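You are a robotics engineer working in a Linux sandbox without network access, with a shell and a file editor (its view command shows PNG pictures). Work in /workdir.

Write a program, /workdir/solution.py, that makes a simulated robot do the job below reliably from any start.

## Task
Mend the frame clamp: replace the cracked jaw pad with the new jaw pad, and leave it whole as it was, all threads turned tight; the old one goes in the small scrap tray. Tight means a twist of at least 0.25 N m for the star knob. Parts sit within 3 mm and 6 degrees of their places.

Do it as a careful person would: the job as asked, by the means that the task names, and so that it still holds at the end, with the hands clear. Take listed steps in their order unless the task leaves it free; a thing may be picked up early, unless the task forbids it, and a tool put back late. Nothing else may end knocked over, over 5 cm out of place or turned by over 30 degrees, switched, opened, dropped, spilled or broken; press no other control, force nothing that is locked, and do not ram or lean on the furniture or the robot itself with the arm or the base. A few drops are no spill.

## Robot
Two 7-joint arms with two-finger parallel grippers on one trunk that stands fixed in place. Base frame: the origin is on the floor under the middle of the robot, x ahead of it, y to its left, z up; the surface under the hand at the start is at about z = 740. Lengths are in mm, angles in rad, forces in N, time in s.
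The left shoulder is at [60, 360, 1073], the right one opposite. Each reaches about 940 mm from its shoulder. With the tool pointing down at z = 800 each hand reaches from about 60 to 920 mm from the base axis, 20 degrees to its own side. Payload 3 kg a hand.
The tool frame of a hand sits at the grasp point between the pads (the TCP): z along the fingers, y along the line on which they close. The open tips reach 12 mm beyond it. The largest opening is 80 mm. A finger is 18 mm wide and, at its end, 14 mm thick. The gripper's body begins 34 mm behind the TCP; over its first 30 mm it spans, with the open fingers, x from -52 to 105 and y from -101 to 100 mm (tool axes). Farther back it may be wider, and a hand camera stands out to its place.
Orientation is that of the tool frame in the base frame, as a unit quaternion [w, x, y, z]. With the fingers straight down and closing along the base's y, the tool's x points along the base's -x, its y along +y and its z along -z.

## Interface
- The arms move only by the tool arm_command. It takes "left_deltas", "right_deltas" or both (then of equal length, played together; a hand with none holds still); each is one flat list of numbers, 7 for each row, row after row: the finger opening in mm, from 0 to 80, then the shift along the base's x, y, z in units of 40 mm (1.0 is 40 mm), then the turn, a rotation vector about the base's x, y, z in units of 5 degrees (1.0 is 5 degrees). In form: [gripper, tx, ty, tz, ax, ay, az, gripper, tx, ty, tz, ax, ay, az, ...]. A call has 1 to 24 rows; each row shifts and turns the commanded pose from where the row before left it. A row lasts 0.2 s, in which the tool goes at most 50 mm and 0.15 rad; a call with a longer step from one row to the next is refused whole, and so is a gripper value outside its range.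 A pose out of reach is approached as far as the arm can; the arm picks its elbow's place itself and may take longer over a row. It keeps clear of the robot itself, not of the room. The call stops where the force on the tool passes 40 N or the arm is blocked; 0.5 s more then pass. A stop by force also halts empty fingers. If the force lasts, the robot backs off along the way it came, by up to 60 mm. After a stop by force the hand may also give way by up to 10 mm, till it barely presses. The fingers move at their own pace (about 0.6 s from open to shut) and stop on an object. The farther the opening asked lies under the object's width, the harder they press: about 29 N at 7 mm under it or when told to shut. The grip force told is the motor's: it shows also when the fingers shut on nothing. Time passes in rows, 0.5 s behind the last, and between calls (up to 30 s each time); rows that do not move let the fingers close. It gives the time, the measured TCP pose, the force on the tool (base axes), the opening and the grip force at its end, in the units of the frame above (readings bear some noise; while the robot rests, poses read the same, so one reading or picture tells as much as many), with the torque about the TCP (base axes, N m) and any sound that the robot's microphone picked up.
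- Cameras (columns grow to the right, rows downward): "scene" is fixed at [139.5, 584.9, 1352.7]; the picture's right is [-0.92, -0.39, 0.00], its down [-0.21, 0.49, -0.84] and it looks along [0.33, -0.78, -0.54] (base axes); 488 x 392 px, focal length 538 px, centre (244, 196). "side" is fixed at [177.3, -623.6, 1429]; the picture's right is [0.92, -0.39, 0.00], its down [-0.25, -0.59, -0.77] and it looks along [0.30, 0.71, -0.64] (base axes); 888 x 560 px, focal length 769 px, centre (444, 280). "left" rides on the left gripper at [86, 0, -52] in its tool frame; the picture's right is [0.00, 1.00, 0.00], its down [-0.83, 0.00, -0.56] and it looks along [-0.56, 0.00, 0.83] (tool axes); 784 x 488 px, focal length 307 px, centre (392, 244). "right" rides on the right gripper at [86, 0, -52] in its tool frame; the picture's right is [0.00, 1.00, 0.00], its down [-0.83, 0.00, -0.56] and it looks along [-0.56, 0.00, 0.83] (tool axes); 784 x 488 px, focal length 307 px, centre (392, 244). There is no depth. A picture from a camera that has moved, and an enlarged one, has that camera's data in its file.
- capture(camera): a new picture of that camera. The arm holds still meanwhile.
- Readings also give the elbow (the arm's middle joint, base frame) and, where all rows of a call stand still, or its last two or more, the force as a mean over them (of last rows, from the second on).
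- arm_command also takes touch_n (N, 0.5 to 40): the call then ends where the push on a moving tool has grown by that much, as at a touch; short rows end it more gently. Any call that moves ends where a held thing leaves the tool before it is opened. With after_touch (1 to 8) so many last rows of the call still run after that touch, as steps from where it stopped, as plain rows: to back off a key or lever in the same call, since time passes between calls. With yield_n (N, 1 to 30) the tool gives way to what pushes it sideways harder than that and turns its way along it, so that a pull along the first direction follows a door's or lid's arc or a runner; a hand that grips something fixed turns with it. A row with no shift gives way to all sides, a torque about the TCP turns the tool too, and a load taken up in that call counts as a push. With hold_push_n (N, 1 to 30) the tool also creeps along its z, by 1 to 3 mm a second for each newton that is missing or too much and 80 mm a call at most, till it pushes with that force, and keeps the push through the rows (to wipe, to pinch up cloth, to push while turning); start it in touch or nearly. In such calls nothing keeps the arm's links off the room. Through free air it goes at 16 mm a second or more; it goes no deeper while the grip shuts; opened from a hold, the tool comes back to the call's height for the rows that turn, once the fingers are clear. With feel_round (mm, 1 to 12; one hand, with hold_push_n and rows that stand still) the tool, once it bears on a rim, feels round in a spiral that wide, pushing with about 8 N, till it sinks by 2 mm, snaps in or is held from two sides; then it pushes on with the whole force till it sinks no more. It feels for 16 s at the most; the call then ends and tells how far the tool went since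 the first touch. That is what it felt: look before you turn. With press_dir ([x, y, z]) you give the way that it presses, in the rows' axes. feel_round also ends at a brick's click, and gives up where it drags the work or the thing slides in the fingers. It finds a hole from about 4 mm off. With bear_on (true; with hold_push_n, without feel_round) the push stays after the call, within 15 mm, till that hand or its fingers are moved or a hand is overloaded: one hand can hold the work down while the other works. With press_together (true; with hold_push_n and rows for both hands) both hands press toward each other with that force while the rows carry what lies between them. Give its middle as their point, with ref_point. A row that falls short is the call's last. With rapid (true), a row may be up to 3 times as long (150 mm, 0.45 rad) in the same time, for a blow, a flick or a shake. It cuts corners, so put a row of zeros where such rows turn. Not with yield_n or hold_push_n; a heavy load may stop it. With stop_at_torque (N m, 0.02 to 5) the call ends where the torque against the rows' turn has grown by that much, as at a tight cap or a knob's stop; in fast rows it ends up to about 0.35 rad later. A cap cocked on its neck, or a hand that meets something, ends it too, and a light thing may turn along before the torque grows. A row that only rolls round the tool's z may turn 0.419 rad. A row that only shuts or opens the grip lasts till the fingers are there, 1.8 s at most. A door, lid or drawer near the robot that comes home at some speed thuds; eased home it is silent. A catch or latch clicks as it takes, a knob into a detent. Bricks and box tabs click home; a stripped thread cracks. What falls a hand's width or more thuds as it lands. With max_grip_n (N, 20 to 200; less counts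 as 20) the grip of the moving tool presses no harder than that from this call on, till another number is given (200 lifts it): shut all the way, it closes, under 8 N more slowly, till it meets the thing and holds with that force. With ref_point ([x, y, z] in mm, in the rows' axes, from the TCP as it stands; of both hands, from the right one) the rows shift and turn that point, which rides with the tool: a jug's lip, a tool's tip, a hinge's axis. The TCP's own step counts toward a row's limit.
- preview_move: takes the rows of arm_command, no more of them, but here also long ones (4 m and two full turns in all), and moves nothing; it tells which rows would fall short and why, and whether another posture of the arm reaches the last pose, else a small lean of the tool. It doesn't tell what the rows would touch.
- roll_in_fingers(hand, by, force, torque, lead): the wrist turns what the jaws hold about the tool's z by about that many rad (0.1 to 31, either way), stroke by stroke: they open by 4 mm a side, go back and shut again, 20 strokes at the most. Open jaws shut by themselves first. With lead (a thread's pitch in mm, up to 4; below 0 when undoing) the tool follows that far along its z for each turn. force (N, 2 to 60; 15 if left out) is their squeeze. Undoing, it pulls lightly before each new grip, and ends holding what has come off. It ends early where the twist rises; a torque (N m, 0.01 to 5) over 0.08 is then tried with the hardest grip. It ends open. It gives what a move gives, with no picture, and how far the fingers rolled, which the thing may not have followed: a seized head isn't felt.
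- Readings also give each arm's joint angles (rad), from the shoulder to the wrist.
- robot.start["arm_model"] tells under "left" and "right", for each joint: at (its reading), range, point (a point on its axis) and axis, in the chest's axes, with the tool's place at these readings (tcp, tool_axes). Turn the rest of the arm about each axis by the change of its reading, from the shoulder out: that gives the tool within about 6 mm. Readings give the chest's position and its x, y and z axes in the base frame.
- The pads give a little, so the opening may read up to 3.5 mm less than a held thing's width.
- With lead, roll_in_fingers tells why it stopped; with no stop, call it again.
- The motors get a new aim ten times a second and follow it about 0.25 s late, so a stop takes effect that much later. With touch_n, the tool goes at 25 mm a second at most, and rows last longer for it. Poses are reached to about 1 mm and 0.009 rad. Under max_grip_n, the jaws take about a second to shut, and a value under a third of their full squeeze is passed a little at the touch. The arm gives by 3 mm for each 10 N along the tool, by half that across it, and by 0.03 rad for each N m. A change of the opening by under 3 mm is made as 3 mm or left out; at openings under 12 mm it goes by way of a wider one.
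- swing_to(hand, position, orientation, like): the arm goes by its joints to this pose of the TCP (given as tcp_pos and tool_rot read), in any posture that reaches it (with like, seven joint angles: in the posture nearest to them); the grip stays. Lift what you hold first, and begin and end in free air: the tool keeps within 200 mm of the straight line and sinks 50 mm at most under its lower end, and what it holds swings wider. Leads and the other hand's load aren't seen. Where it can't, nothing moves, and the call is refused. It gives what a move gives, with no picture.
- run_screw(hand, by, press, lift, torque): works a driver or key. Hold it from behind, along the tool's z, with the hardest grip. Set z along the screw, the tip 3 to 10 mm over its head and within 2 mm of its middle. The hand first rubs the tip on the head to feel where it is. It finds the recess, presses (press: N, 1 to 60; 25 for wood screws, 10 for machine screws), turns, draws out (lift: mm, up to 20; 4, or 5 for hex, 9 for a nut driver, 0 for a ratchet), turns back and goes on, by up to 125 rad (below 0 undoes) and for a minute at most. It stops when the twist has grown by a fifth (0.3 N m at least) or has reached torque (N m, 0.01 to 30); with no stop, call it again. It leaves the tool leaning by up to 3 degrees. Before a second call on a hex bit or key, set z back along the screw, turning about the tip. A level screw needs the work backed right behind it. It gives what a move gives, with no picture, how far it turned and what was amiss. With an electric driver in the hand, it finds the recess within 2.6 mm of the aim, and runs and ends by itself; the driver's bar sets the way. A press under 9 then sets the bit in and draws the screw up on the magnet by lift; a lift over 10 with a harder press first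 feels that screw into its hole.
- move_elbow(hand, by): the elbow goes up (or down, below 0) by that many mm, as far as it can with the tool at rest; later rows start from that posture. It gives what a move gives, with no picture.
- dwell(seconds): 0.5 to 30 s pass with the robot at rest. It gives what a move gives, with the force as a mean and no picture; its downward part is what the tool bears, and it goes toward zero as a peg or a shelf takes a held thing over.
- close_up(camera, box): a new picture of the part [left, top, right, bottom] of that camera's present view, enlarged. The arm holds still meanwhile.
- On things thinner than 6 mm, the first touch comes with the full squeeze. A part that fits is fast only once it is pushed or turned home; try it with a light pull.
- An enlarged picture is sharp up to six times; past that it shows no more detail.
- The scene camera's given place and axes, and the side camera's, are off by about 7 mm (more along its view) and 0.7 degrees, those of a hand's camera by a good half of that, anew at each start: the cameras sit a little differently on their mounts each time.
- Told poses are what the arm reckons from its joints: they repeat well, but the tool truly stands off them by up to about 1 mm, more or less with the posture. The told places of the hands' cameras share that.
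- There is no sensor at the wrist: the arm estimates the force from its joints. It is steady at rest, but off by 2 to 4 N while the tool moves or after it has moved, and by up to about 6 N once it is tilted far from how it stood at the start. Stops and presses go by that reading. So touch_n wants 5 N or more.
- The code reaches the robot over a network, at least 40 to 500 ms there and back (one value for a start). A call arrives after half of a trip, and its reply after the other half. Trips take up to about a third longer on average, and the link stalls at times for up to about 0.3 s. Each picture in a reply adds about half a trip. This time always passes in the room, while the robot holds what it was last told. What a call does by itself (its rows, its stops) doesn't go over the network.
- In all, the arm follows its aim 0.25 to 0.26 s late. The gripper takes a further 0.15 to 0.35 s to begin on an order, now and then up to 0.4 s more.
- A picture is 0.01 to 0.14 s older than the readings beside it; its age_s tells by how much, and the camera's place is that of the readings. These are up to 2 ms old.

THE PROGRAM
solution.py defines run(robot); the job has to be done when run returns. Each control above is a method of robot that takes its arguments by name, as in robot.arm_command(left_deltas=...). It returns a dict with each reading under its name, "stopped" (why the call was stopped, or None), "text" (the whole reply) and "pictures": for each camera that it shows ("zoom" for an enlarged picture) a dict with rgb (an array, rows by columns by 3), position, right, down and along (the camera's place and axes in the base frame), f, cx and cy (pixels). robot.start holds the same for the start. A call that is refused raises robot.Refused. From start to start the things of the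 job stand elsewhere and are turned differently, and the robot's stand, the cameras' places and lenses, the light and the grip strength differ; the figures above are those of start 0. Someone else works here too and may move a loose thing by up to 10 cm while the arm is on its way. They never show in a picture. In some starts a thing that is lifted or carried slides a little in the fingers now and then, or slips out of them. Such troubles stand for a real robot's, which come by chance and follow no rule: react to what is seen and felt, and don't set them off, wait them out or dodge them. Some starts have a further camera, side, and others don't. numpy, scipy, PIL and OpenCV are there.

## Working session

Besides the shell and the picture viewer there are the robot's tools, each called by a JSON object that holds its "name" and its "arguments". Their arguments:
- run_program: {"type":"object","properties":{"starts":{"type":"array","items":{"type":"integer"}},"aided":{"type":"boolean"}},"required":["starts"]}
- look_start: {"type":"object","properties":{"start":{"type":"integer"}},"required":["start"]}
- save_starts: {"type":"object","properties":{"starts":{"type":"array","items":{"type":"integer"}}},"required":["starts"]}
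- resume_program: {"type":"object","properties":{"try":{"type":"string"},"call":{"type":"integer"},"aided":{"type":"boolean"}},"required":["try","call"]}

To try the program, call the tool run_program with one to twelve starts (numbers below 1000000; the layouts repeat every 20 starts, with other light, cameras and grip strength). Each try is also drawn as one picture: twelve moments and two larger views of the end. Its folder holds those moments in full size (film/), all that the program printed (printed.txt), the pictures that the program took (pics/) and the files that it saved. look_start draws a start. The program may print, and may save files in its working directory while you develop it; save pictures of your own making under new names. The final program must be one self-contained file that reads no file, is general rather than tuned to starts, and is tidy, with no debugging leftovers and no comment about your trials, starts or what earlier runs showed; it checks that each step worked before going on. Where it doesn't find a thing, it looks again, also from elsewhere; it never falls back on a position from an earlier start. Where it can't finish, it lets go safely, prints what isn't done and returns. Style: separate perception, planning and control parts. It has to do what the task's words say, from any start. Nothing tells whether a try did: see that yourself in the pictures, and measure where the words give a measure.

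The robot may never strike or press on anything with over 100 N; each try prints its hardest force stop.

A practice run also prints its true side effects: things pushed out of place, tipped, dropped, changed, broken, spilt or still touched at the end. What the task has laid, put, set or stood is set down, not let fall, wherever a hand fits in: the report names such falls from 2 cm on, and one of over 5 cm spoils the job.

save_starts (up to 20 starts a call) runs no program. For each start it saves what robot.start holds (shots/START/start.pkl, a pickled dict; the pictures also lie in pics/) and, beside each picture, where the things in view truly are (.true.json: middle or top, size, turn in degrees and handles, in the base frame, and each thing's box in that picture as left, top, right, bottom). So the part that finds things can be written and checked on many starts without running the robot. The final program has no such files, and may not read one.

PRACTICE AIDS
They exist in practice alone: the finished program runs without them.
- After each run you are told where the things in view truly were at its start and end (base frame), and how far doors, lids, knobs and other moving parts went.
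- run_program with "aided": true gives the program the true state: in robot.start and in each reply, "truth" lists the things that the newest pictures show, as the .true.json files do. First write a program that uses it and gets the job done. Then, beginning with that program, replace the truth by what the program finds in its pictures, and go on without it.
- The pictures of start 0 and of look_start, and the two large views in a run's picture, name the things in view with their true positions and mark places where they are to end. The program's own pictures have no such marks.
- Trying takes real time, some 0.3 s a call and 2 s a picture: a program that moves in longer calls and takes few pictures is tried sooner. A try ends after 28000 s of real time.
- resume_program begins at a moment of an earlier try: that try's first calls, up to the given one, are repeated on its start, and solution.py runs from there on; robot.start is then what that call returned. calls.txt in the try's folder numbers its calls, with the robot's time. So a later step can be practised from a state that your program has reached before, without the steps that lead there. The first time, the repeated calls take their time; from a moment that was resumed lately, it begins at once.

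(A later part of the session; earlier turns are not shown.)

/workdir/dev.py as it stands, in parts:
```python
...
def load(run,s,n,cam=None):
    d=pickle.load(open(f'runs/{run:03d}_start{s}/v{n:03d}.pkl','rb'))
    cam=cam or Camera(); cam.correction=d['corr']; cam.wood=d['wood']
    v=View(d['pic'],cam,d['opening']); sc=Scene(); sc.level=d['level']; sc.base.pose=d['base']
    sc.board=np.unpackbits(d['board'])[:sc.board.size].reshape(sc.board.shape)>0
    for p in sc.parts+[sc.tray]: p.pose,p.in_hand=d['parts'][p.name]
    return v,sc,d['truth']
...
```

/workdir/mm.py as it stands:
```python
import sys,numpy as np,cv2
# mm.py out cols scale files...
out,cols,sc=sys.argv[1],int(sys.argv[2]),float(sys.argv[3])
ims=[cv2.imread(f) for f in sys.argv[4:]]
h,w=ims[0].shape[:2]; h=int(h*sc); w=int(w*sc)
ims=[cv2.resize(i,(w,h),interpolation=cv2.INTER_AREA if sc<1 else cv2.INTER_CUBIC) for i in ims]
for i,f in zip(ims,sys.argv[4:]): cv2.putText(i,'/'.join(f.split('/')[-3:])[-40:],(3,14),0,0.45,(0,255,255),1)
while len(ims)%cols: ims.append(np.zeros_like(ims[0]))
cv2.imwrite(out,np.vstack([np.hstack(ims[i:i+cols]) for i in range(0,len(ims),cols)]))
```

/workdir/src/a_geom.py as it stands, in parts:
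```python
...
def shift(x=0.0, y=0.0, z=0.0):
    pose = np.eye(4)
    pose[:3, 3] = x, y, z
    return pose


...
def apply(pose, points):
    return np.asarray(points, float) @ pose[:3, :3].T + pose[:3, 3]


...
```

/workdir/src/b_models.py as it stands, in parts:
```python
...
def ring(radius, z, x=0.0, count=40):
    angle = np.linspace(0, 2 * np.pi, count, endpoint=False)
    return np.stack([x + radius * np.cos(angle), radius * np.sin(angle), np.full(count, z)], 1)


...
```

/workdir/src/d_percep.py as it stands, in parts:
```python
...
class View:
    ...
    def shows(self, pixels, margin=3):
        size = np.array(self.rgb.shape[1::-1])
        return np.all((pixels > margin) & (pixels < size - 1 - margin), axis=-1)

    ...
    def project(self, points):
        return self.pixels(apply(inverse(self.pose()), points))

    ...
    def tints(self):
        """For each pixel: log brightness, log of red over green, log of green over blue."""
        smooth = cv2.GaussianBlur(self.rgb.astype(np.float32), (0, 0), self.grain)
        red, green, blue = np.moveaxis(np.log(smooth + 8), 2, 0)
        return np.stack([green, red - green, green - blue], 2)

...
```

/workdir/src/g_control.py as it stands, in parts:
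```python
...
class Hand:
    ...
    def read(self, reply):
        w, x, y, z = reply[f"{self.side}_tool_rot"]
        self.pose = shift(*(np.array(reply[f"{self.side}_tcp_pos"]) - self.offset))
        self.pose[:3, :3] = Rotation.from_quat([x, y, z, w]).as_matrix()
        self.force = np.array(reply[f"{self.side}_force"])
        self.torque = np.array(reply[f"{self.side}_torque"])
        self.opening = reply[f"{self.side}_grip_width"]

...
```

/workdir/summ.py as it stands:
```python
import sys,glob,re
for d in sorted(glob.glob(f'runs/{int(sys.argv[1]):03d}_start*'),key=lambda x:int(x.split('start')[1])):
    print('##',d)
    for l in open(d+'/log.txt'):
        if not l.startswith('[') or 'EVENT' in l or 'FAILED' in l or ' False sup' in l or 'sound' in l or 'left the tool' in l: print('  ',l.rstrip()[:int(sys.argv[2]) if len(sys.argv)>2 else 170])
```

{"name": "run_program", "arguments": {"starts": [0,3,5,6,7,8,9,11,12,13,14,15], "aided": true}}

```text
start 0: the program ran to its end; ended at 285 s after 164 calls; force stops 0; side effects: none; picture: runs/016_start0/film.png
truly, at the start (base frame, mm): new jaw pad middle [386.0, 81.0, 764.0], turned -54.0 degrees; clamp upper jaw middle [490.0, -17.0, 810.0], turned -90.0 degrees; thrust washer middle [490.0, -31.0, 822.0], turned -90.0 degrees; star knob middle [489.0, -31.0, 839.0], turned -90.0 degrees; cracked jaw pad middle [490.0, 20.0, 784.0], turned -90.0 degrees; clamp scrap top [520.0, -235.0, 753.0], turned -90.0 degrees; small scrap tray middle [520.0, -235.0, 763.0], turned -90.0 degrees; clamp lower jaw middle [490.0, -53.0, 792.0], turned -90.0 degrees; frame clamp kit board middle [445.0, -30.0, 751.0], turned -90.0 degrees; frame clamp leaflet middle [777.0, -75.0, 873.0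], turned -92.0 degrees; green crew t-shirt middle [644.0, 509.0, 797.0], its own corners (two of the hem, then the upper outer ends) [[553.0, 545.0, 746.0], [592.0, 515.0, 745.0], [537.0, 420.0, 754.0], [555.0, 480.0, 745.0]], the middle of its top edge [682.0, 504.0, 841.0], 11% lying open; folded green t-shirt middle [674.0, -544.0, 769.0], turned -89.0 degrees; folded green t-shirt middle [691.0, -539.0, 749.0], turned -91.0 degrees; shirt basket middle [640.0, 510.0, 762.0], turned 90.0 degrees
truly, at the end (base frame, mm): new jaw pad middle [386.0, 81.0, 764.0], turned -54.0 degrees; clamp upper jaw middle [481.0, 148.0, 758.0], turned -90.0 degrees; thrust washer middle [360.0, -31.0, 752.0], turned -90.0 degrees; star knob middle [419.0, -132.0, 763.0], turned -124.0 degrees; cracked jaw pad middle [498.0, 22.0, 797.0], turned -177.0 degrees; clamp scrap top [520.0, -235.0, 753.0], turned -90.0 degrees; green crew t-shirt middle [644.0, 509.0, 797.0], its own corners (two of the hem, then the upper outer ends) [[553.0, 545.0, 746.0], [592.0, 515.0, 745.0], [537.0, 420.0, 754.0], [555.0, 480.0, 745.0]], the middle of its top edge [682.0, 504.0, 841.0], 11% lying open; shirt basket middle [640.0, 510.0, 762.0], turned 90.0 degrees; folded green t-shirt middle [674.0, -544.0, 769.0], turned -89.0 degrees; folded green t-shirt middle [691.0, -539.0, 749.0], turned -91.0 degrees; small scrap tray middle [520.0, -235.0, 763.0], turned -90.0 degrees
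Trying again: the left hand was stopped on its way.
Not finished: no hand can take the cracked jaw pad where it lies.

start 3: the program ran to its end; ended at 491 s after 264 calls; force stops 0; side effects: none; picture: runs/016_start3/film.png
truly, at the start (base frame, mm): new jaw pad middle [374.0, 173.0, 764.0], turned -135.0 degrees; clamp upper jaw middle [490.0, -17.0, 810.0], turned -90.0 degrees; thrust washer middle [490.0, -31.0, 822.0], turned -90.0 degrees; star knob middle [489.0, -31.0, 839.0], turned -90.0 degrees; cracked jaw pad middle [490.0, 20.0, 784.0], turned -90.0 degrees; clamp scrap top [520.0, -235.0, 753.0], turned -90.0 degrees; small scrap tray middle [520.0, -235.0, 763.0], turned -90.0 degrees; green crew t-shirt middle [644.0, 509.0, 797.0], its own corners (two of the hem, then the upper outer ends) [[553.0, 545.0, 746.0], [592.0, 515.0, 745.0], [537.0, 420.0, 754.0], [555.0, 480.0, 745.0]], the middle of its top edge [682.0, 504.0, 841.0], 11% lying open; folded green t-shirt middle [674.0, -544.0, 769.0], turned -89.0 degrees; clamp lower jaw middle [490.0, -53.0, 792.0], turned -90.0 degrees; folded green t-shirt middle [691.0, -539.0, 749.0], turned -91.0 degrees; frame clamp leaflet middle [741.0, 18.0, 873.0], turned -93.0 degrees; shirt basket middle [640.0, 510.0, 762.0], turned 90.0 degrees; frame clamp kit board middle [445.0, -30.0, 751.0], turned -90.0 degrees
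truly, at the end (base frame, mm): new jaw pad middle [489.0, 21.0, 784.0], turned -90.0 degrees; clamp upper jaw middle [490.0, -17.0, 810.0], turned -91.0 degrees; thrust washer middle [489.0, -31.0, 822.0], turned -89.0 degrees; star knob middle [489.0, -32.0, 839.0], turned -4.0 degrees; cracked jaw pad middle [521.0, -235.0, 768.0], turned -135.0 degrees; clamp scrap top [520.0, -235.0, 753.0], turned -90.0 degrees; green crew t-shirt middle [644.0, 509.0, 797.0], its own corners (two of the hem, then the upper outer ends) [[553.0, 545.0, 746.0], [592.0, 515.0, 745.0], [537.0, 420.0, 754.0], [555.0, 480.0, 745.0]], the middle of its top edge [682.0, 504.0, 841.0], 11% lying open; shirt basket middle [640.0, 510.0, 762.0], turned 90.0 degrees; folded green t-shirt middle [674.0, -544.0, 769.0], turned -89.0 degrees; folded green t-shirt middle [691.0, -539.0, 749.0], turned -91.0 degrees; small scrap tray middle [520.0, -235.0, 763.0], turned -90.0 degrees
The clamp is mended and the cracked pad is in the scrap tray.

start 5: the program ran to its end; ended at 471 s after 259 calls; force stops 0; side effects: none; picture: runs/016_start5/film.png
truly, at the start (base frame, mm): new jaw pad middle [491.0, 168.0, 764.0], turned -61.0 degrees; clamp upper jaw middle [540.0, 33.0, 810.0], turned -90.0 degrees; thrust washer middle [540.0, 19.0, 822.0], turned -90.0 degrees; star knob middle [539.0, 19.0, 839.0], turned -90.0 degrees; cracked jaw pad middle [540.0, 70.0, 784.0], turned -90.0 degrees; clamp scrap top [570.0, -185.0, 753.0], turned -90.0 degrees; small scrap tray middle [570.0, -185.0, 763.0], turned -90.0 degrees; clamp lower jaw middle [540.0, -3.0, 792.0], turned -90.0 degrees; frame clamp kit board middle [495.0, 20.0, 751.0], turned -90.0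 degrees; frame clamp leaflet middle [795.0, 115.0, 873.0], turned -85.0 degrees; folded green t-shirt middle [724.0, -494.0, 769.0], turned -89.0 degrees; folded green t-shirt middle [741.0, -489.0, 749.0], turned -91.0 degrees
truly, at the end (base frame, mm): new jaw pad middle [540.0, 71.0, 784.0], turned -90.0 degrees; clamp upper jaw middle [540.0, 34.0, 810.0], turned -90.0 degrees; thrust washer middle [540.0, 19.0, 822.0], turned -89.0 degrees; star knob middle [540.0, 18.0, 839.0], turned 10.0 degrees; cracked jaw pad middle [571.0, -183.0, 768.0], turned -134.0 degrees; clamp scrap top [570.0, -185.0, 753.0], turned -90.0 degrees; green crew t-shirt middle [694.0, 559.0, 797.0], its own corners (two of the hem, then the upper outer ends) [[602.0, 595.0, 746.0], [641.0, 565.0, 745.0], [586.0, 470.0, 754.0], [605.0, 530.0, 745.0]], the middle of its top edge [732.0, 554.0, 841.0], 11% lying open
The clamp is mended and the cracked pad is in the scrap tray.

start 6: the program ran to its end; ended at 451 s after 258 calls; force stops 0; side effects: none; picture: runs/016_start6/film.png
truly, at the start (base frame, mm): new jaw pad middle [492.0, 177.0, 764.0], turned -52.0 degrees; clamp upper jaw middle [490.0, -67.0, 810.0], turned -90.0 degrees; thrust washer middle [490.0, -81.0, 822.0], turned -90.0 degrees; star knob middle [489.0, -81.0, 839.0], turned -90.0 degrees; cracked jaw pad middle [490.0, -30.0, 784.0], turned -90.0 degrees; clamp scrap top [520.0, -285.0, 753.0], turned -90.0 degrees; green crew t-shirt middle [644.0, 459.0, 797.0], its own corners (two of the hem, then the upper outer ends) [[552.0, 495.0, 746.0], [591.0, 465.0, 745.0], [536.0, 370.0, 754.0], [555.0, 430.0, 745.0]], the middle of its top edge [682.0, 454.0, 841.0],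 11% lying open; small scrap tray middle [520.0, -285.0, 763.0], turned -90.0 degrees; frame clamp leaflet middle [770.0, -31.0, 873.0], turned -88.0 degrees; shirt basket middle [640.0, 460.0, 762.0], turned 90.0 degrees; folded green t-shirt middle [674.0, -594.0, 769.0], turned -89.0 degrees; folded green t-shirt middle [691.0, -589.0, 749.0], turned -91.0 degrees; clamp lower jaw middle [490.0, -103.0, 792.0], turned -90.0 degrees
truly, at the end (base frame, mm): new jaw pad middle [490.0, -29.0, 784.0], turned -89.0 degrees; clamp upper jaw middle [490.0, -66.0, 810.0], turned -89.0 degrees; thrust washer middle [490.0, -81.0, 822.0], turned -86.0 degrees; star knob middle [490.0, -82.0, 839.0], turned -8.0 degrees; cracked jaw pad middle [520.0, -284.0, 768.0], turned -135.0 degrees; clamp scrap top [520.0, -285.0, 753.0], turned -90.0 degrees; green crew t-shirt middle [644.0, 459.0, 797.0], its own corners (two of the hem, then the upper outer ends) [[552.0, 495.0, 746.0], [591.0, 465.0, 745.0], [536.0, 370.0, 754.0], [555.0, 430.0, 745.0]], the middle of its top edge [682.0, 454.0, 841.0], 11% lying open; small scrap tray middle [520.0, -285.0, 763.0], turned -90.0 degrees; shirt basket middle [640.0, 460.0, 762.0], turned 90.0 degrees; folded green t-shirt middle [674.0, -594.0, 769.0], turned -89.0 degrees; folded green t-shirt middle [691.0, -589.0, 749.0], turned -91.0 degrees
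Trying again: the left hand was stopped on its way.
The clamp is mended and the cracked pad is in the scrap tray.

start 7: the program ran to its end; ended at 526 s after 337 calls; force stops 0; side effects: none; picture: runs/016_start7/film.png
truly, at the start (base frame, mm): new jaw pad middle [441.0, 174.0, 764.0], turned 139.0 degrees; clamp upper jaw middle [490.0, -17.0, 810.0], turned -90.0 degrees; thrust washer middle [490.0, -31.0, 822.0], turned -90.0 degrees; star knob middle [489.0, -31.0, 839.0], turned -90.0 degrees; cracked jaw pad middle [490.0, 20.0, 784.0], turned -90.0 degrees; clamp scrap top [520.0, -235.0, 753.0], turned -90.0 degrees; small scrap tray middle [520.0, -235.0, 763.0], turned -90.0 degrees; green crew t-shirt middle [644.0, 509.0, 797.0], its own corners (two of the hem, then the upper outer ends) [[553.0, 545.0, 746.0], [592.0, 515.0, 745.0], [537.0, 420.0, 754.0], [555.0, 480.0, 745.0]], the middle of its top edge [682.0, 504.0, 841.0], 11% lying open; frame clamp leaflet middle [789.0, -5.0, 873.0], turned -88.0 degrees; shirt basket middle [640.0, 510.0, 762.0], turned 90.0 degrees; clamp lower jaw middle [490.0, -53.0, 792.0], turned -90.0 degrees; frame clamp kit board middle [445.0, -30.0, 751.0], turned -90.0 degrees
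truly, at the end (base frame, mm): new jaw pad middle [441.0, 174.0, 764.0], turned 139.0 degrees; clamp upper jaw middle [490.0, -18.0, 810.0], turned -90.0 degrees; thrust washer middle [490.0, -33.0, 822.0], turned -90.0 degrees; star knob middle [401.0, 7.0, 763.0], turned -48.0 degrees; cracked jaw pad middle [490.0, 19.0, 784.0], turned -90.0 degrees; clamp scrap top [520.0, -235.0, 753.0], turned -90.0 degrees; green crew t-shirt middle [644.0, 509.0, 797.0], its own corners (two of the hem, then the upper outer ends) [[553.0, 545.0, 746.0], [592.0, 515.0, 745.0], [537.0, 420.0, 754.0], [555.0, 480.0, 745.0]], the middle of its top edge [682.0, 504.0, 841.0], 11% lying open; shirt basket middle [640.0, 510.0, 762.0], turned 90.0 degrees; folded green t-shirt middle [674.0, -544.0, 769.0], turned -89.0 degrees; folded green t-shirt middle [691.0, -539.0, 749.0], turned -91.0 degrees; small scrap tray middle [520.0, -235.0, 763.0], turned -90.0 degrees
Not finished: it took too many steps.

start 8: the program ran to its end; ended at 523 s after 273 calls; force stops 0; side effects: none; picture: runs/016_start8/film.png
truly, at the start (base frame, mm): new jaw pad middle [484.0, 210.0, 764.0], turned -127.0 degrees; clamp upper jaw middle [490.0, 83.0, 810.0], turned -90.0 degrees; thrust washer middle [490.0, 69.0, 822.0], turned -90.0 degrees; star knob middle [488.0, 69.0, 839.0], turned -90.0 degrees; cracked jaw pad middle [490.0, 120.0, 784.0], turned -90.0 degrees; clamp scrap top [520.0, -135.0, 753.0], turned -90.0 degrees; small scrap tray middle [520.0, -135.0, 763.0], turned -90.0 degrees; frame clamp leaflet middle [771.0, -7.0, 873.0], turned -101.0 degrees; folded green t-shirt middle [674.0, -444.0, 769.0], turned -89.0 degrees; clamp lower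 jaw middle [490.0, 47.0, 792.0], turned -90.0 degrees; folded green t-shirt middle [691.0, -439.0, 749.0], turned -91.0 degrees; frame clamp kit board middle [445.0, 70.0, 751.0], turned -90.0 degrees
truly, at the end (base frame, mm): new jaw pad middle [490.0, 121.0, 784.0], turned -90.0 degrees; clamp upper jaw middle [489.0, 84.0, 810.0], turned -89.0 degrees; thrust washer middle [490.0, 69.0, 822.0], turned -89.0 degrees; star knob middle [490.0, 68.0, 839.0], turned 4.0 degrees; cracked jaw pad middle [521.0, -134.0, 768.0], turned -134.0 degrees; clamp scrap top [520.0, -135.0, 753.0], turned -90.0 degrees; green crew t-shirt middle [644.0, 609.0, 797.0], its own corners (two of the hem, then the upper outer ends) [[552.0, 645.0, 746.0], [591.0, 615.0, 745.0], [536.0, 520.0, 754.0], [555.0, 580.0, 745.0]], the middle of its top edge [682.0, 604.0, 841.0], 11% lying open; folded green t-shirt middle [674.0, -444.0, 769.0], turned -89.0 degrees; shirt basket middle [640.0, 610.0, 762.0], turned 90.0 degrees; folded green t-shirt middle [691.0, -439.0, 749.0], turned -91.0 degrees
The clamp is mended and the cracked pad is in the scrap tray.

start 9: the program ran to its end; ended at 522 s after 258 calls; force stops 0; side effects: none; picture: runs/016_start9/film.png
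truly, at the start (base frame, mm): new jaw pad middle [393.0, 138.0, 764.0], turned -170.0 degrees; clamp upper jaw middle [490.0, 83.0, 810.0], turned -90.0 degrees; thrust washer middle [490.0, 69.0, 822.0], turned -90.0 degrees; star knob middle [488.0, 69.0, 839.0], turned -90.0 degrees; cracked jaw pad middle [490.0, 120.0, 784.0], turned -90.0 degrees; clamp scrap top [520.0, -135.0, 753.0], turned -90.0 degrees; small scrap tray middle [520.0, -135.0, 763.0], turned -90.0 degrees; clamp lower jaw middle [490.0, 47.0, 792.0], turned -90.0 degrees; frame clamp kit board middle [445.0, 70.0, 751.0], turned -90.0 degrees; frame clamp leaflet middle [785.0, 106.0, 873.0], turned -92.0 degrees; green crew t-shirt middle [644.0, 609.0, 797.0], its own corners (two of the hem, then the upper outer ends) [[552.0, 645.0, 746.0], [591.0, 615.0, 745.0], [536.0, 520.0, 754.0], [555.0, 580.0, 745.0]], the middle of its top edge [682.0, 604.0, 841.0], 11% lying open; shirt basket middle [640.0, 610.0, 762.0], turned 90.0 degrees
truly, at the end (base frame, mm): new jaw pad middle [490.0, 120.0, 784.0], turned -90.0 degrees; clamp upper jaw middle [490.0, 82.0, 810.0], turned -90.0 degrees; thrust washer middle [490.0, 68.0, 822.0], turned -94.0 degrees; star knob middle [490.0, 67.0, 839.0], turned 0.0 degrees; cracked jaw pad middle [521.0, -136.0, 768.0], turned -135.0 degrees; clamp scrap top [520.0, -135.0, 753.0], turned -90.0 degrees; green crew t-shirt middle [644.0, 609.0, 797.0], its own corners (two of the hem, then the upper outer ends) [[552.0, 645.0, 746.0], [591.0, 615.0, 745.0], [536.0, 520.0, 754.0], [555.0, 580.0, 745.0]], the middle of its top edge [682.0, 604.0, 841.0], 11% lying open; folded green t-shirt middle [674.0, -444.0, 769.0], turned -89.0 degrees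; shirt basket middle [640.0, 610.0, 762.0], turned 90.0 degrees; folded green t-shirt middle [691.0, -439.0, 749.0], turned -91.0 degrees
The clamp is mended and the cracked pad is in the scrap tray.

start 11: the program ran to its end; ended at 429 s after 258 calls; force stops 0; side effects: none; picture: runs/016_start11/film.png
truly, at the start (base frame, mm): new jaw pad middle [511.0, 212.0, 764.0], turned 77.0 degrees; clamp upper jaw middle [590.0, 133.0, 810.0], turned -90.0 degrees; thrust washer middle [590.0, 119.0, 822.0], turned -90.0 degrees; star knob middle [589.0, 119.0, 839.0], turned -90.0 degrees; cracked jaw pad middle [590.0, 170.0, 784.0], turned -90.0 degrees; clamp scrap top [620.0, -85.0, 753.0], turned -90.0 degrees; small scrap tray middle [620.0, -85.0, 763.0], turned -90.0 degrees; clamp lower jaw middle [590.0, 97.0, 792.0], turned -90.0 degrees; frame clamp kit board middle [545.0, 120.0, 751.0], turned -90.0 degrees; folded green t-shirt middle [774.0, -394.0, 769.0], turned -89.0 degrees; folded green t-shirt middle [791.0, -389.0, 749.0], turned -91.0 degrees; frame clamp leaflet middle [857.0, 134.0, 873.0], turned -86.0 degrees
truly, at the end (base frame, mm): new jaw pad middle [590.0, 170.0, 784.0], turned 90.0 degrees; clamp upper jaw middle [590.0, 132.0, 810.0], turned -90.0 degrees; thrust washer middle [590.0, 118.0, 822.0], turned -105.0 degrees; star knob middle [590.0, 117.0, 839.0], turned 24.0 degrees; cracked jaw pad middle [619.0, -83.0, 768.0], turned -44.0 degrees; clamp scrap top [620.0, -85.0, 753.0], turned -90.0 degrees
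The clamp is mended and the cracked pad is in the scrap tray.

start 12: the program ran to its end; ended at 447 s after 258 calls; force stops 0; side effects: none; picture: runs/016_start12/film.png
truly, at the start (base frame, mm): new jaw pad middle [455.0, 128.0, 764.0], turned 102.0 degrees; clamp upper jaw middle [540.0, -67.0, 810.0], turned -90.0 degrees; thrust washer middle [540.0, -81.0, 822.0], turned -90.0 degrees; star knob middle [539.0, -81.0, 839.0], turned -90.0 degrees; cracked jaw pad middle [540.0, -30.0, 784.0], turned -90.0 degrees; clamp scrap top [570.0, -285.0, 753.0], turned -90.0 degrees; small scrap tray middle [570.0, -285.0, 763.0], turned -90.0 degrees; clamp lower jaw middle [540.0, -103.0, 792.0], turned -90.0 degrees; frame clamp kit board middle [495.0, -80.0, 751.0], turned -90.0 degrees; green crew t-shirt middle [694.0, 459.0, 797.0], its own corners (two of the hem, then the upper outer ends) [[603.0, 495.0, 746.0], [642.0, 465.0, 745.0], [587.0, 370.0, 754.0], [605.0, 430.0, 745.0]], the middle of its top edge [732.0, 454.0, 841.0], 11% lying open; frame clamp leaflet middle [808.0, -176.0, 873.0], turned -93.0 degrees
truly, at the end (base frame, mm): new jaw pad middle [540.0, -29.0, 784.0], turned 90.0 degrees; clamp upper jaw middle [540.0, -67.0, 810.0], turned -90.0 degrees; thrust washer middle [539.0, -81.0, 822.0], turned -91.0 degrees; star knob middle [540.0, -82.0, 839.0], turned -1.0 degrees; cracked jaw pad middle [569.0, -285.0, 768.0], turned -45.0 degrees; clamp scrap top [570.0, -285.0, 753.0], turned -90.0 degrees; green crew t-shirt middle [694.0, 459.0, 797.0], its own corners (two of the hem, then the upper outer ends) [[603.0, 495.0, 746.0], [642.0, 465.0, 745.0], [587.0, 370.0, 754.0], [605.0, 430.0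, 745.0]], the middle of its top edge [732.0, 454.0, 841.0], 11% lying open; small scrap tray middle [570.0, -285.0, 763.0], turned -90.0 degrees; shirt basket middle [690.0, 460.0, 762.0], turned 90.0 degrees
The clamp is mended and the cracked pad is in the scrap tray.

start 13: the program ran to its end; ended at 508 s after 258 calls; force stops 0; side effects: none; picture: runs/016_start13/film.png
truly, at the start (base frame, mm): new jaw pad middle [536.0, 235.0, 764.0], turned -165.0 degrees; clamp upper jaw middle [640.0, 133.0, 810.0], turned -90.0 degrees; thrust washer middle [640.0, 119.0, 822.0], turned -90.0 degrees; star knob middle [638.0, 119.0, 839.0], turned -90.0 degrees; cracked jaw pad middle [640.0, 170.0, 784.0], turned -90.0 degrees; clamp scrap top [670.0, -85.0, 753.0], turned -90.0 degrees; small scrap tray middle [670.0, -85.0, 763.0], turned -90.0 degrees; clamp lower jaw middle [640.0, 97.0, 792.0], turned -90.0 degrees; frame clamp kit board middle [595.0, 120.0, 751.0], turned -90.0 degrees
truly, at the end (base frame, mm): new jaw pad middle [640.0, 172.0, 784.0], turned 90.0 degrees; clamp upper jaw middle [640.0, 133.0, 810.0], turned -90.0 degrees; thrust washer middle [640.0, 119.0, 822.0], turned -105.0 degrees; star knob middle [640.0, 118.0, 839.0], turned 20.0 degrees; cracked jaw pad middle [670.0, -85.0, 768.0], turned -44.0 degrees; clamp scrap top [670.0, -85.0, 753.0], turned -90.0 degrees
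The clamp is mended and the cracked pad is in the scrap tray.

start 14: the program ran to its end; ended at 211 s after 132 calls; force stops 0; side effects: clamp pad old is still touched; picture: runs/016_start14/film.png
truly, at the start (base frame, mm): new jaw pad middle [640.0, 149.0, 764.0], turned -147.0 degrees; clamp upper jaw middle [640.0, -67.0, 810.0], turned -90.0 degrees; thrust washer middle [640.0, -81.0, 822.0], turned -90.0 degrees; star knob middle [639.0, -81.0, 839.0], turned -90.0 degrees; cracked jaw pad middle [640.0, -30.0, 784.0], turned -90.0 degrees; clamp scrap top [670.0, -285.0, 753.0], turned -90.0 degrees; small scrap tray middle [670.0, -285.0, 763.0], turned -90.0 degrees; clamp lower jaw middle [640.0, -103.0, 792.0], turned -90.0 degrees; frame clamp kit board middle [595.0, -80.0, 751.0], turned -90.0 degrees; green crew t-shirt middle [794.0, 459.0, 797.0], its own corners (two of the hem, then the upper outer ends) [[702.0, 495.0, 746.0], [741.0, 465.0, 745.0], [686.0, 370.0, 754.0], [705.0, 430.0, 745.0]], the middle of its top edge [832.0, 454.0, 841.0], 11% lying open; shirt basket middle [790.0, 460.0, 762.0], turned 90.0 degrees
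truly, at the end (base frame, mm): new jaw pad middle [640.0, 149.0, 764.0], turned -147.0 degrees; clamp upper jaw middle [530.0, 38.0, 758.0], turned -75.0 degrees; thrust washer middle [570.0, -182.0, 752.0], turned -90.0 degrees; star knob middle [530.0, -83.0, 763.0], turned -63.0 degrees; cracked jaw pad middle [400.0, 501.0, 1077.0], turned 0.0 degrees; clamp scrap top [670.0, -285.0, 753.0], turned -90.0 degrees
Not finished: there is no place to set down the cracked jaw pad.

start 15: the program ran to its end; ended at 450 s after 274 calls; force stops 0; side effects: none; picture: runs/016_start15/film.png
truly, at the start (base frame, mm): new jaw pad middle [566.0, 265.0, 764.0], turned -99.0 degrees; clamp upper jaw middle [640.0, 133.0, 810.0], turned -90.0 degrees; thrust washer middle [640.0, 119.0, 822.0], turned -90.0 degrees; star knob middle [638.0, 119.0, 839.0], turned -90.0 degrees; cracked jaw pad middle [640.0, 170.0, 784.0], turned -90.0 degrees; clamp scrap top [670.0, -85.0, 753.0], turned -90.0 degrees; small scrap tray middle [670.0, -85.0, 763.0], turned -90.0 degrees; folded green t-shirt middle [824.0, -394.0, 769.0], turned -89.0 degrees; clamp lower jaw middle [640.0, 97.0, 792.0], turned -90.0 degrees; frame clamp kit board middle [595.0, 120.0, 751.0], turned -90.0 degrees; folded green t-shirt middle [841.0, -389.0, 749.0], turned -91.0 degrees
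truly, at the end (base frame, mm): new jaw pad middle [639.0, 172.0, 784.0], turned -90.0 degrees; clamp upper jaw middle [639.0, 133.0, 810.0], turned -90.0 degrees; thrust washer middle [640.0, 120.0, 822.0], turned -90.0 degrees; star knob middle [640.0, 118.0, 839.0], turned 17.0 degrees; cracked jaw pad middle [671.0, -86.0, 768.0], turned -45.0 degrees; clamp scrap top [670.0, -85.0, 753.0], turned -90.0 degrees
Trying again: the thrust washer did not come up freely.
Trying again: something is in the way of the upper jaw.
The clamp is mended and the cracked pad is in the scrap tray.
```

```bash
cd /workdir; python3 summ.py 16
```

```text
## runs/016_start0
   [228]    c132 {} p=[501.8, -69.9, 888.1] w=29.6 F=[-1.6, -1.4, 0.5] T=[0.13, -0.13, 0.07] stop=row 5 (left held thing left the tool; the comman
   Trying again: the left hand was stopped on its way.
   [228] EVENT lost cracked jaw pad at [501.24 -69.75 888.03] w 29.6
   [228] EVENT landed cracked jaw pad [498.0, 22.0, 797.0] t92 yaw -177.0
   Not finished: no hand can take the cracked jaw pad where it lies.
## runs/016_start3
   [180]   v24 confirm thrust washer False sup [0.95] like -1.00 None
   [252] EVENT slide cracked jaw pad [ 0.49 -0.05  3.01] [ 0.1   0.47 -0.16]
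   [302] EVENT slide upper jaw [-0.59  0.01 11.25] [-0.05  0.2  -0.03]
   The clamp is mended and the cracked pad is in the scrap tray.
## runs/016_start5
   The clamp is mended and the cracked pad is in the scrap tray.
## runs/016_start6
   [180]    c104 {} p=[360.2, -82.3, 805.7] w=19.9 F=[0.5, -1.3, -1.2] T=[0.19, 0.08, 0.15] stop=row 6 (left held thing left the tool; the comman
   Trying again: the left hand was stopped on its way.
   [180] EVENT lost thrust washer at [359.87 -82.39 805.68] w 19.9
   [180] EVENT landed thrust washer [346.0, -104.0, 752.0] t0 yaw -88.0
   The clamp is mended and the cracked pad is in the scrap tray.
## runs/016_start7
   [155]   v24 confirm thrust washer False sup [0.96] like -1.00 None
   [164]   v27 confirm thrust washer False sup [0.96] like -1.00 None
   [178]   v33 confirm thrust washer False sup [0.96] like -1.00 None
   [192]   v39 confirm thrust washer False sup [0.95] like -1.00 None
   [200]   v42 confirm thrust washer False sup [0.97] like -1.00 None
   [209]   v45 confirm thrust washer False sup [0.96] like -1.00 None
   [224]   v51 confirm thrust washer False sup [0.96] like -1.00 None
   [233]   v54 confirm thrust washer False sup [0.96] like -1.00 None
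   [242]   v57 confirm thrust washer False sup [0.94] like -1.00 None
   [250]   v60 confirm thrust washer False sup [0.95] like -1.00 None
   [259]   v63 confirm thrust washer False sup [0.96] like -1.00 None
   [268]   v66 confirm thrust washer False sup [0.96] like -1.00 None
   [277]   v69 confirm thrust washer False sup [0.96] like -1.00 None
   [290]   v75 confirm thrust washer False sup [0.96] like -1.00 None
   [305]   v81 confirm thrust washer False sup [0.95] like -1.00 None
   [314]   v84 confirm thrust washer False sup [0.96] like -1.00 None
   [328]   v90 confirm thrust washer False sup [0.96] like -1.00 None
   [338]   v93 confirm thrust washer False sup [0.95] like -1.00 None
   [351]   v99 confirm thrust washer False sup [0.96] like -1.00 None
   [360]   v102 confirm thrust washer False sup [0.95] like -1.00 None
   [369]   v105 confirm thrust washer False sup [0.96] like -1.00 None
   [383]   v111 confirm thrust washer False sup [0.95] like -1.00 None
   [396]   v117 confirm thrust washer False sup [0.97] like -1.00 None
   [405]   v120 confirm thrust washer False sup [0.96] like -1.00 None
   [419]   v126 confirm thrust washer False sup [0.96] like -1.00 None
   [433]   v132 confirm thrust washer False sup [0.95] like -1.00 None
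   [442]   v135 confirm thrust washer False sup [0.96] like -1.00 None
   [451]   v138 confirm thrust washer False sup [0.95] like -1.00 None
   [460]   v141 confirm thrust washer False sup [0.96] like -1.00 None
   [475]   v147 confirm thrust washer False sup [0.95] like -1.00 None
   [489]   v153 confirm thrust washer False sup [0.95] like -1.00 None
   [502]   v159 confirm thrust washer False sup [0.96] like -1.00 None
   [512]   v162 confirm thrust washer False sup [0.96] like -1.00 None
   Not finished: it took too many steps.
## runs/016_start8
   [299] EVENT slide upper jaw [ 4.52  0.01 -1.89] [ 0.21 -0.2  -0.04]
   [307] EVENT slide upper jaw [ 2.77 -0.08 -2.31] [ 0.33 -0.39 -0.19]
   [315] EVENT slide upper jaw [ 2.57 -0.15 -1.87] [ 0.33 -0.19  0.01]
   [330] EVENT slide upper jaw [ 2.6  -0.17 -1.77] [ 0.52 -0.07  0.05]
   The clamp is mended and the cracked pad is in the scrap tray.
## runs/016_start9
   The clamp is mended and the cracked pad is in the scrap tray.
## runs/016_start11
   The clamp is mended and the cracked pad is in the scrap tray.
## runs/016_start12
   The clamp is mended and the cracked pad is in the scrap tray.
## runs/016_start13
   The clamp is mended and the cracked pad is in the scrap tray.
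## runs/016_start14
   [204] EVENT slide cracked jaw pad [-4.14  0.   -5.96] [-0.04  1.42  0.13]
   Not finished: there is no place to set down the cracked jaw pad.
## runs/016_start15
   [169]    c102 {'touch_n': 15} p=[640.7, 119.0, 854.4] w=19.6 F=[-1.6, -0.9, -0.6] T=[0.08, -0.32, -0.14] stop=row 5 (left held thing left the tool; the comman
   Trying again: the thrust washer did not come up freely.
   [169] EVENT lost thrust washer at [640.95 118.65 854.33] w 19.6
   [169] EVENT landed thrust washer [641.0, 119.0, 822.0] t0 yaw -91.0
   Trying again: something is in the way of the upper jaw.
   [220] EVENT slide upper jaw [-0.38 -0.05  5.3 ] [ 0.15 -0.08 -0.08]
   [241] EVENT slide cracked jaw pad [ 0.49 -0.07 -1.07] [-0.03  4.69 -0.22]
   The clamp is mended and the cracked pad is in the scrap tray.
```

```bash
cd /workdir; grep -A16 "== put upper jaw seat" runs/016_start8/log.txt | cut -c1-230 | head -30; echo; tail -n 12 runs/016_start14/log.txt | cut -c1-230; echo;  grep -A14 "== take upper jaw board" runs/016_start15/log.txt | cut -c1-230 | head -24; grep -A8 "== take cracked" runs/016_start15/log.txt | cut -c1-230;  python3 - <<'E'
exec(open('dev.py').read())
for s,ns in ((7,(24,27)),(3,(24,))):
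  for n in ns:
    v,sc,tr=load(16,s,n)
    t=tr['thrust washer']; P=shift(*t['centre'])@shift(z=-3)
    pts=apply(P,ring(10,6,0,24)); px=v.project(pts); px=px[v.shows(px)].round().astype(int)
    if len(px): print(s,n,np.median(v.rgb[px[:,1],px[:,0]],0),np.median(v.tints[px[:,1],px[:,0]],0)-v.camera.wood, v.camera.wood)
E
```

```text
[302] == put upper jaw seat (after call 160)
[304]   v43 held upper jaw sup [0.49] w 45.2 change [ 1.83 -0.02 -1.51] rot [ 0.25 -0.22 -0.14] [490.33  85.06 876.13] yaw 90.5 lean 0.2 | true-est [-0.33  0.94  1.87] yaw -90.0 tilt 9
[304]   v43 base 0.55 [490.63  69.3  748.55] 90.23
[304] == insert upper jaw (after call 162)
[307] EVENT slide upper jaw [ 2.77 -0.08 -2.31] [ 0.33 -0.39 -0.19]
[307]   v44 held upper jaw sup [0.51] w 44.9 change [ 2.77 -0.08 -2.31] rot [ 0.33 -0.39 -0.19] [490.23  85.66 851.62] yaw 90.3 lean 0.6 | true-est [-0.23  0.34  1.38] yaw -90.0 tilt 7
[312]    c166 {'touch_n': 7.0} p=[489.9, 81.3, 844.7] w=44.9 F=[-0.8, -1.2, 0.9] T=[-0.12, -0.14, -0.05] stop=row 9 (left force on the tool changed by as much 
[312]   lower to [490.03  81.86 813.8 ] yaw -90 tilt 1.0 short 30.95 off [ 0.07 -0.98] F [-0.8 -1.2  0.9]
[315] EVENT slide upper jaw [ 2.57 -0.15 -1.87] [ 0.33 -0.19  0.01]
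[315]   v45 held upper jaw sup [0.53] w 44.9 change [ 2.57 -0.15 -1.87] rot [ 0.33 -0.19  0.01] [490.28  86.31 852.39] yaw 90.3 lean 0.4 | true-est [-0.28  0.69  0.61] yaw -90.0 tilt 7
[320]    c171 {'touch_n': 7.0} p=[489.7, 81.1, 844.1] w=44.9 F=[-0.1, -1.9, -0.3] T=[-0.06, 0.08, -0.07] stop=row 9 (left force on the tool changed by as much 
[320]   lower to [489.97  81.8  813.63] yaw -90 tilt 1.4 short 30.56 off [-0.08 -1.11] F [-0.1 -1.9 -0.3]
[323]   v46 held upper jaw sup [0.7] w 44.9 change [ 2.47 -0.39 -1.2 ] rot [0.46 0.61 0.3 ] [490.04  87.46 850.65] yaw 90.0 lean 0.6 | true-est [-0.04  0.54  1.35] yaw -90.0 tilt 6
[328]    c176 {'touch_n': 7.0} p=[490.4, 82.9, 845.2] w=44.9 F=[-0.6, 1.5, 1.3] T=[-0.19, 0.0, -0.07] stop=row 9 (left force on the tool changed by as much 
[328]   lower to [490.13  83.09 814.15] yaw -90 tilt 1.6 short 31.15 off [ 0.45 -0.62] F [-0.6  1.5  1.3]
[330] EVENT slide upper jaw [ 2.6  -0.17 -1.77] [ 0.52 -0.07  0.05]
[330]   v47 held upper jaw sup [0.73] w 44.9 change [ 2.6  -0.17 -1.77] rot [ 0.52 -0.07  0.05] [489.41  84.49 852.09] yaw 89.9 lean 0.3 | true-est [-0.41  0.51  1.91] yaw -90.0 tilt 5

[194]   v31 confirm upper jaw True sup [0.87] like 0.95 [529.64  38.8  758.34] yaw 105.0 lean 0.3 | true-est [ 0.36 -0.8  -0.34] yaw -75.0 tilt 0
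[194] == take cracked jaw pad tray (after call 124)
[194]   grip left [639.46 -24.19 794.79] yaw -90 tilt 32 open 56 cpu 0.1
[197]   v32 base 0.64 [639.72 -79.49 748.95] 90.44
[197]   v32 confirm cracked jaw pad True sup [0.84] like 0.97 [639.53 -28.62 783.96] yaw 90.4 lean 0.0 | true-est [ 0.47 -0.38  0.04] yaw -90.0 tilt 0
[197]   grip left [639.48 -23.32 794.78] yaw -90 tilt 32 open 56 cpu 0.1
[203]   lower to [639.48 -23.32 794.78] yaw -90 tilt 32.0 short 0.42 off [-0.11  0.91] F [-2.5 -0.2  0.2]
[204] EVENT slide cracked jaw pad [-4.14  0.   -5.96] [-0.04  1.42  0.13]
[204]   v33 held cracked jaw pad sup [0.67] w 38.6 change [-4.14  0.   -5.96] rot [-0.04  1.42  0.13] [639.38 -28.97 791.21] yaw 90.4 lean 1.4 | true-est [ 0.62 -0.03 -7.21] yaw -89.0 tilt 0
[206] == put cracked jaw pad tray (after call 131)
Not finished: there is no place to set down the cracked jaw pad.
[206] == finish (after call 131)

[198] == take upper jaw board (after call 121)
[198]   grip left [639.99 133.09 814.62] yaw -90 tilt 0 open 60 cpu 0.1
[200]   v32 base 0.43 [640.07 119.42 748.47] 90.00
[200]   v32 confirm upper jaw True sup [0.68] like 0.94 [641.1  133.38 809.61] yaw 89.8 lean 0.0 | true-est [-0.1   0.62  0.39] yaw -90.0 tilt 2
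[200]   grip left [641.1  133.46 814.61] yaw -90 tilt 0 open 60 cpu 0.1
[205]   lower to [641.1  133.46 814.61] yaw -90 tilt 0.0 short -0.18 off [0.38 0.34] F [-1.8 -0.8  1.7]
[206]   v33 held upper jaw sup [0.83] w 43.6 change [-0.2   0.07  0.11] rot [ 0.26 -1.97  0.2 ] [641.33 133.18 809.5 ] yaw 89.6 lean 2.0 | true-est [0.67 0.82 0.5 ] yaw -90.0 tilt 2
[209] == put upper jaw board (after call 128)
[211]   v34 held upper jaw sup [0.87] w 43.6 change [-0.28 -0.05  0.11] rot [0.01 0.04 0.06] [570.25 -41.6  799.28] yaw 89.9 lean 0.2 | true-est [-0.25  0.6   0.72] yaw -90.0 tilt 0
[215]    c132 {'touch_n': 7.0} p=[570.3, -39.6, 768.9] w=43.5 F=[-0.8, 0.5, 2.7] T=[-0.12, 0.04, -0.01] stop=row 10 (left force on the tool changed by as muc 
[215]   lower to [570.01 -40.39 763.05] yaw -90 tilt 2.1 short 5.77 off [0.55 0.46] F [-0.8  0.5  2.7]
Trying again: something is in the way of the upper jaw.
[215] == recover (after call 132)
[217] == put upper jaw board (after call 133)
[220] EVENT slide upper jaw [-0.38 -0.05  5.3 ] [ 0.15 -0.08 -0.08]
[228] == take cracked jaw pad tray (after call 140)
[228]   grip left [640.07 170.42 794.47] yaw -90 tilt 0 open 56 cpu 0.1
[230]   v37 base 0.59 [639.96 119.77 748.48] 89.85
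[230]   v37 confirm cracked jaw pad True sup [0.82] like 0.97 [640.21 169.53 783.48] yaw 89.8 lean 0.0 | true-est [0.79 0.47 0.52] yaw -90.0 tilt 0
[230]   grip left [640.21 169.53 794.48] yaw -90 tilt 0 open 56 cpu 0.1
[236]   lower to [640.21 169.53 794.48] yaw -90 tilt 0.0 short -0.26 off [0.5  0.09] F [-0.5  0.5  2. ]
[237]   v38 held cracked jaw pad sup [0.74] w 38.0 change [-0.85 -0.    0.41] rot [ 0.08 -0.45  0.28] [640.86 168.68 783.07] yaw 89.7 lean 0.5 | true-est [0.14 1.32 0.93] yaw -90.0 tilt 0
[239] == put cracked jaw pad tray (after call 147)
[241] EVENT slide cracked jaw pad [ 0.49 -0.07 -1.07] [-0.03  4.69 -0.22]
7 24 [255. 255. 222.] [ 0.18 -0.13 -0.09] [5.39 0.13 0.22]
7 27 [255.  255.  234.5] [ 0.18 -0.13 -0.14] [5.39 0.13 0.22]
3 24 [238. 234. 165.] [ 0.22 -0.12  0.12] [5.27 0.14 0.22]
```

```bash
cd /workdir; grep -B8 "== put upper jaw seat" runs/016_start8/log.txt | cut -c1-230; python3 mm.py v/a.png 3 0.6 runs/016_start8/o04{2,3,7}.jpg runs/016_start14/o03{2,3}.jpg runs/016_start0/o036.jpg; ls runs/016_start0/o*
```

```text
[289]   v40 confirm new jaw pad True sup [0.82] like 0.92 [490.67 120.2  783.36] yaw 89.9 lean 0.3 | true-est [0.33 0.8  0.64] yaw -90.0 tilt 0
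[289] == take upper jaw seat (after call 153)
[289]   grip left [383.66 203.97 762.57] yaw -74 tilt 0 open 60 cpu 0.0
[292]   v41 confirm upper jaw True sup [0.45] like 0.98 [384.04 204.09 757.59] yaw 105.3 lean 0.0 | true-est [-2.04  3.91  4.41] yaw -75.0 tilt 10
[292]   grip left [384.02 204.16 762.59] yaw -75 tilt 0 open 60 cpu 0.0
[298]   lower to [384.02 204.16 762.59] yaw -75 tilt 0.0 short 0.03 off [-0.1  -0.35] F [-0.2 -0.3 -0.2]
[299] EVENT slide upper jaw [ 4.52  0.01 -1.89] [ 0.21 -0.2  -0.04]
[299]   v42 held upper jaw sup [0.53] w 45.2 change [ 4.52  0.01 -1.89] rot [ 0.21 -0.2  -0.04] [382.27 208.3  759.46] yaw 105.2 lean 0.3 | true-est [ 0.73 -0.3   1.54] yaw -75.0 tilt 9
[302] == put upper jaw seat (after call 160)
runs/016_start0/o009.jpg
runs/016_start0/o011.jpg
runs/016_start0/o012.jpg
runs/016_start0/o013.jpg
runs/016_start0/o014.jpg
runs/016_start0/o015.jpg
runs/016_start0/o016.jpg
runs/016_start0/o017.jpg
runs/016_start0/o018.jpg
runs/016_start0/o019.jpg
runs/016_start0/o020.jpg
runs/016_start0/o021.jpg
runs/016_start0/o022.jpg
runs/016_start0/o023.jpg
runs/016_start0/o024.jpg
runs/016_start0/o025.jpg
runs/016_start0/o026.jpg
runs/016_start0/o027.jpg
runs/016_start0/o028.jpg
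runs/016_start0/o029.jpg
runs/016_start0/o030.jpg
runs/016_start0/o031.jpg
runs/016_start0/o032.jpg
runs/016_start0/o033.jpg
runs/016_start0/o035.jpg
runs/016_start0/o036.jpg
runs/016_start0/o037.jpg
runs/016_start0/o038.jpg
runs/016_start0/o040.jpg
runs/016_start0/o041.jpg
runs/016_start0/o042.jpg
runs/016_start0/o043.jpg
runs/016_start0/o045.jpg
runs/016_start0/o046.jpg
runs/016_start0/o047.jpg
runs/016_start0/o048.jpg
runs/016_start0/o050.jpg
runs/016_start0/o051.jpg
runs/016_start0/o052.jpg
runs/016_start0/o053.jpg
runs/016_start0/o055.jpg
runs/016_start0/o056.jpg
runs/016_start0/o057.jpg
```

View /workdir/v/a.png

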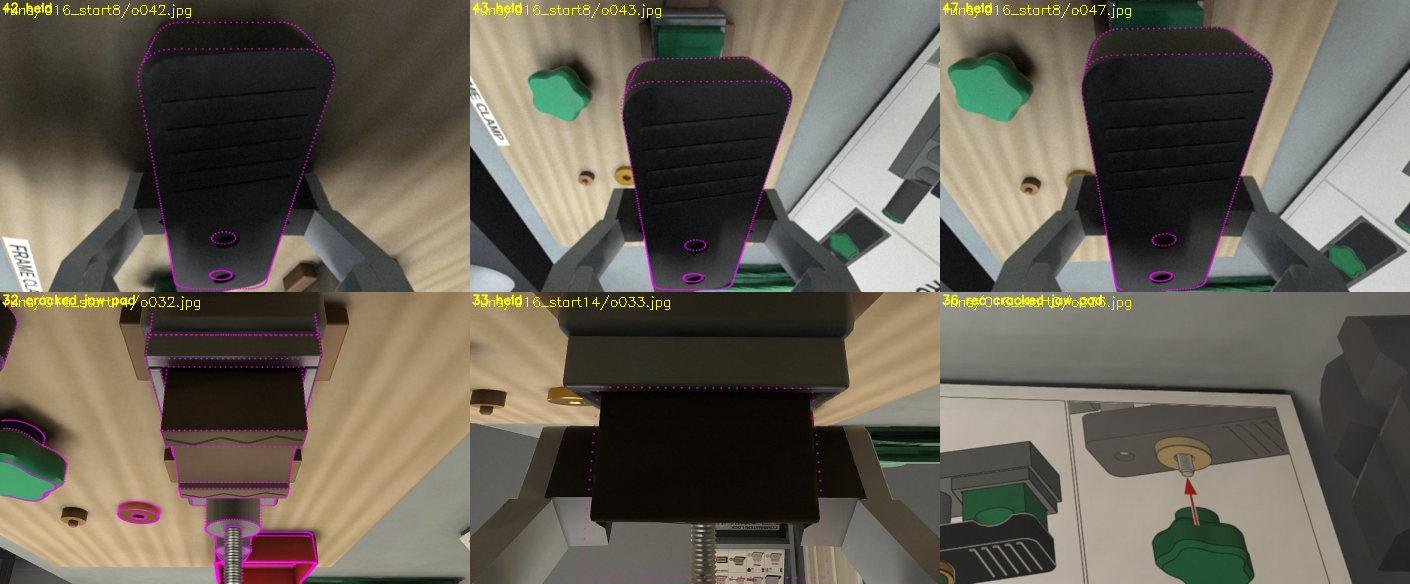

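```bash
cd /workdir; cat > solution.py <<'E'
import numpy as np
def run(robot):
    s=robot.start
    def yaw(r):
        w,x,y,z=r['left_tool_rot']; return np.degrees(2*np.arctan2(-x,y))
    def kn():
        r=robot.close_up(camera='left',box=[300,200,480,320]); return [(t['name'][:9],t['yaw']) for t in r['truth'] if 'knob' in t['name'] or 'lower' in t['name']]
    print('start',round(yaw(s),1),s['left_torque'],kn())
    for i,d in enumerate([-2]*7+[2]*4+[3]*9):
        r=robot.arm_command(left_deltas=[36,0,0,0,0,0,d/5]+[36,0,0,0,0,0,0]*3)
        print(d,round(yaw(r),1),r['left_torque'][2],r['left_grip_width'],kn() if i%2==0 else '', r['stopped'] or '', [l for l in r['text'].split('\n') if 'sound' in l])
E
```

```text
(no output)
```

{"name": "resume_program", "arguments": {"try": "012_start10", "call": 253, "aided": true}}

```text
start 10: the program ran to its end; ended at 420 s after 31 calls; force stops 0; side effects: clamp knob is still touched; picture: runs/017_start10/film.png
truly, at the start (base frame, mm): new jaw pad middle [567.0, -7.0, 764.0], turned -36.0 degrees; clamp upper jaw middle [640.0, 33.0, 810.0], turned -90.0 degrees; thrust washer middle [640.0, 19.0, 822.0], turned -90.0 degrees; star knob middle [639.0, 19.0, 839.0], turned -90.0 degrees; cracked jaw pad middle [640.0, 70.0, 784.0], turned -90.0 degrees; clamp scrap top [670.0, -185.0, 753.0], turned -90.0 degrees; small scrap tray middle [670.0, -185.0, 763.0], turned -90.0 degrees; frame clamp kit board middle [595.0, 20.0, 751.0], turned -90.0 degrees; clamp lower jaw middle [640.0, -3.0, 792.0], turned -90.0 degrees; folded green t-shirt middle [824.0, -494.0, 769.0], turned -89.0 degrees
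truly, at the end (base frame, mm): new jaw pad middle [641.0, 69.0, 784.0], turned -89.0 degrees; clamp upper jaw middle [640.0, 32.0, 810.0], turned -89.0 degrees; thrust washer middle [641.0, 18.0, 822.0], turned -94.0 degrees; star knob middle [641.0, 18.0, 839.0], turned 34.0 degrees; cracked jaw pad middle [668.0, -181.0, 768.0], turned -45.0 degrees; clamp scrap top [670.0, -185.0, 753.0], turned -90.0 degrees; clamp lower jaw middle [641.0, -3.0, 792.0], turned -89.0 degrees; frame clamp kit board middle [595.0, 20.0, 751.0], turned -90.0 degrees; small scrap tray middle [670.0, -185.0, 763.0], turned -90.0 degrees; frame clamp leaflet middle [932.0, 24.0, 873.0], turned -89.0 degrees
start -94.3 [-0.31, -0.15, -0.38] [('star knob', 14.0), ('clamp low', -90.0)]
-2 -95.3 0.23 45.6 [('star knob', 13.0), ('clamp low', -91.0)]  []
-2 -97.1 0.26 45.6   []
-2 -99.1 0.2 45.6 [('star knob', 9.0), ('clamp low', -91.0)]  []
-2 -100.7 0.33 45.6   []
-2 -102.7 0.34 45.6 [('star knob', 5.0), ('clamp low', -91.0)]  []
-2 -104.5 0.51 45.6   []
-2 -106.7 0.53 45.6 [('star knob', 2.0), ('clamp low', -91.0)]  []
2 -106.4 -0.5 45.6   []
2 -104.5 -0.65 45.6 [('star knob', 3.0), ('clamp low', -89.0)]  []
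2 -102.7 -0.54 45.6   []
2 -100.9 -0.6 45.6 [('star knob', 7.0), ('clamp low', -89.0)]  []
3 -97.5 -0.41 45.6   []
3 -94.3 -0.46 45.6 [('star knob', 13.0), ('clamp low', -89.0)]  []
3 -91.1 -0.31 45.6   []
3 -88.2 -0.17 45.6 [('star knob', 19.0), ('clamp low', -89.0)]  []
3 -85.1 -0.22 45.6   []
3 -82.0 -0.08 45.6 [('star knob', 25.0), ('clamp low', -89.0)]  []
3 -78.9 -0.28 45.6   []
3 -76.0 -0.22 45.6 [('star knob', 31.0), ('clamp low', -89.0)]  []
3 -73.0 -0.14 45.6   []
```

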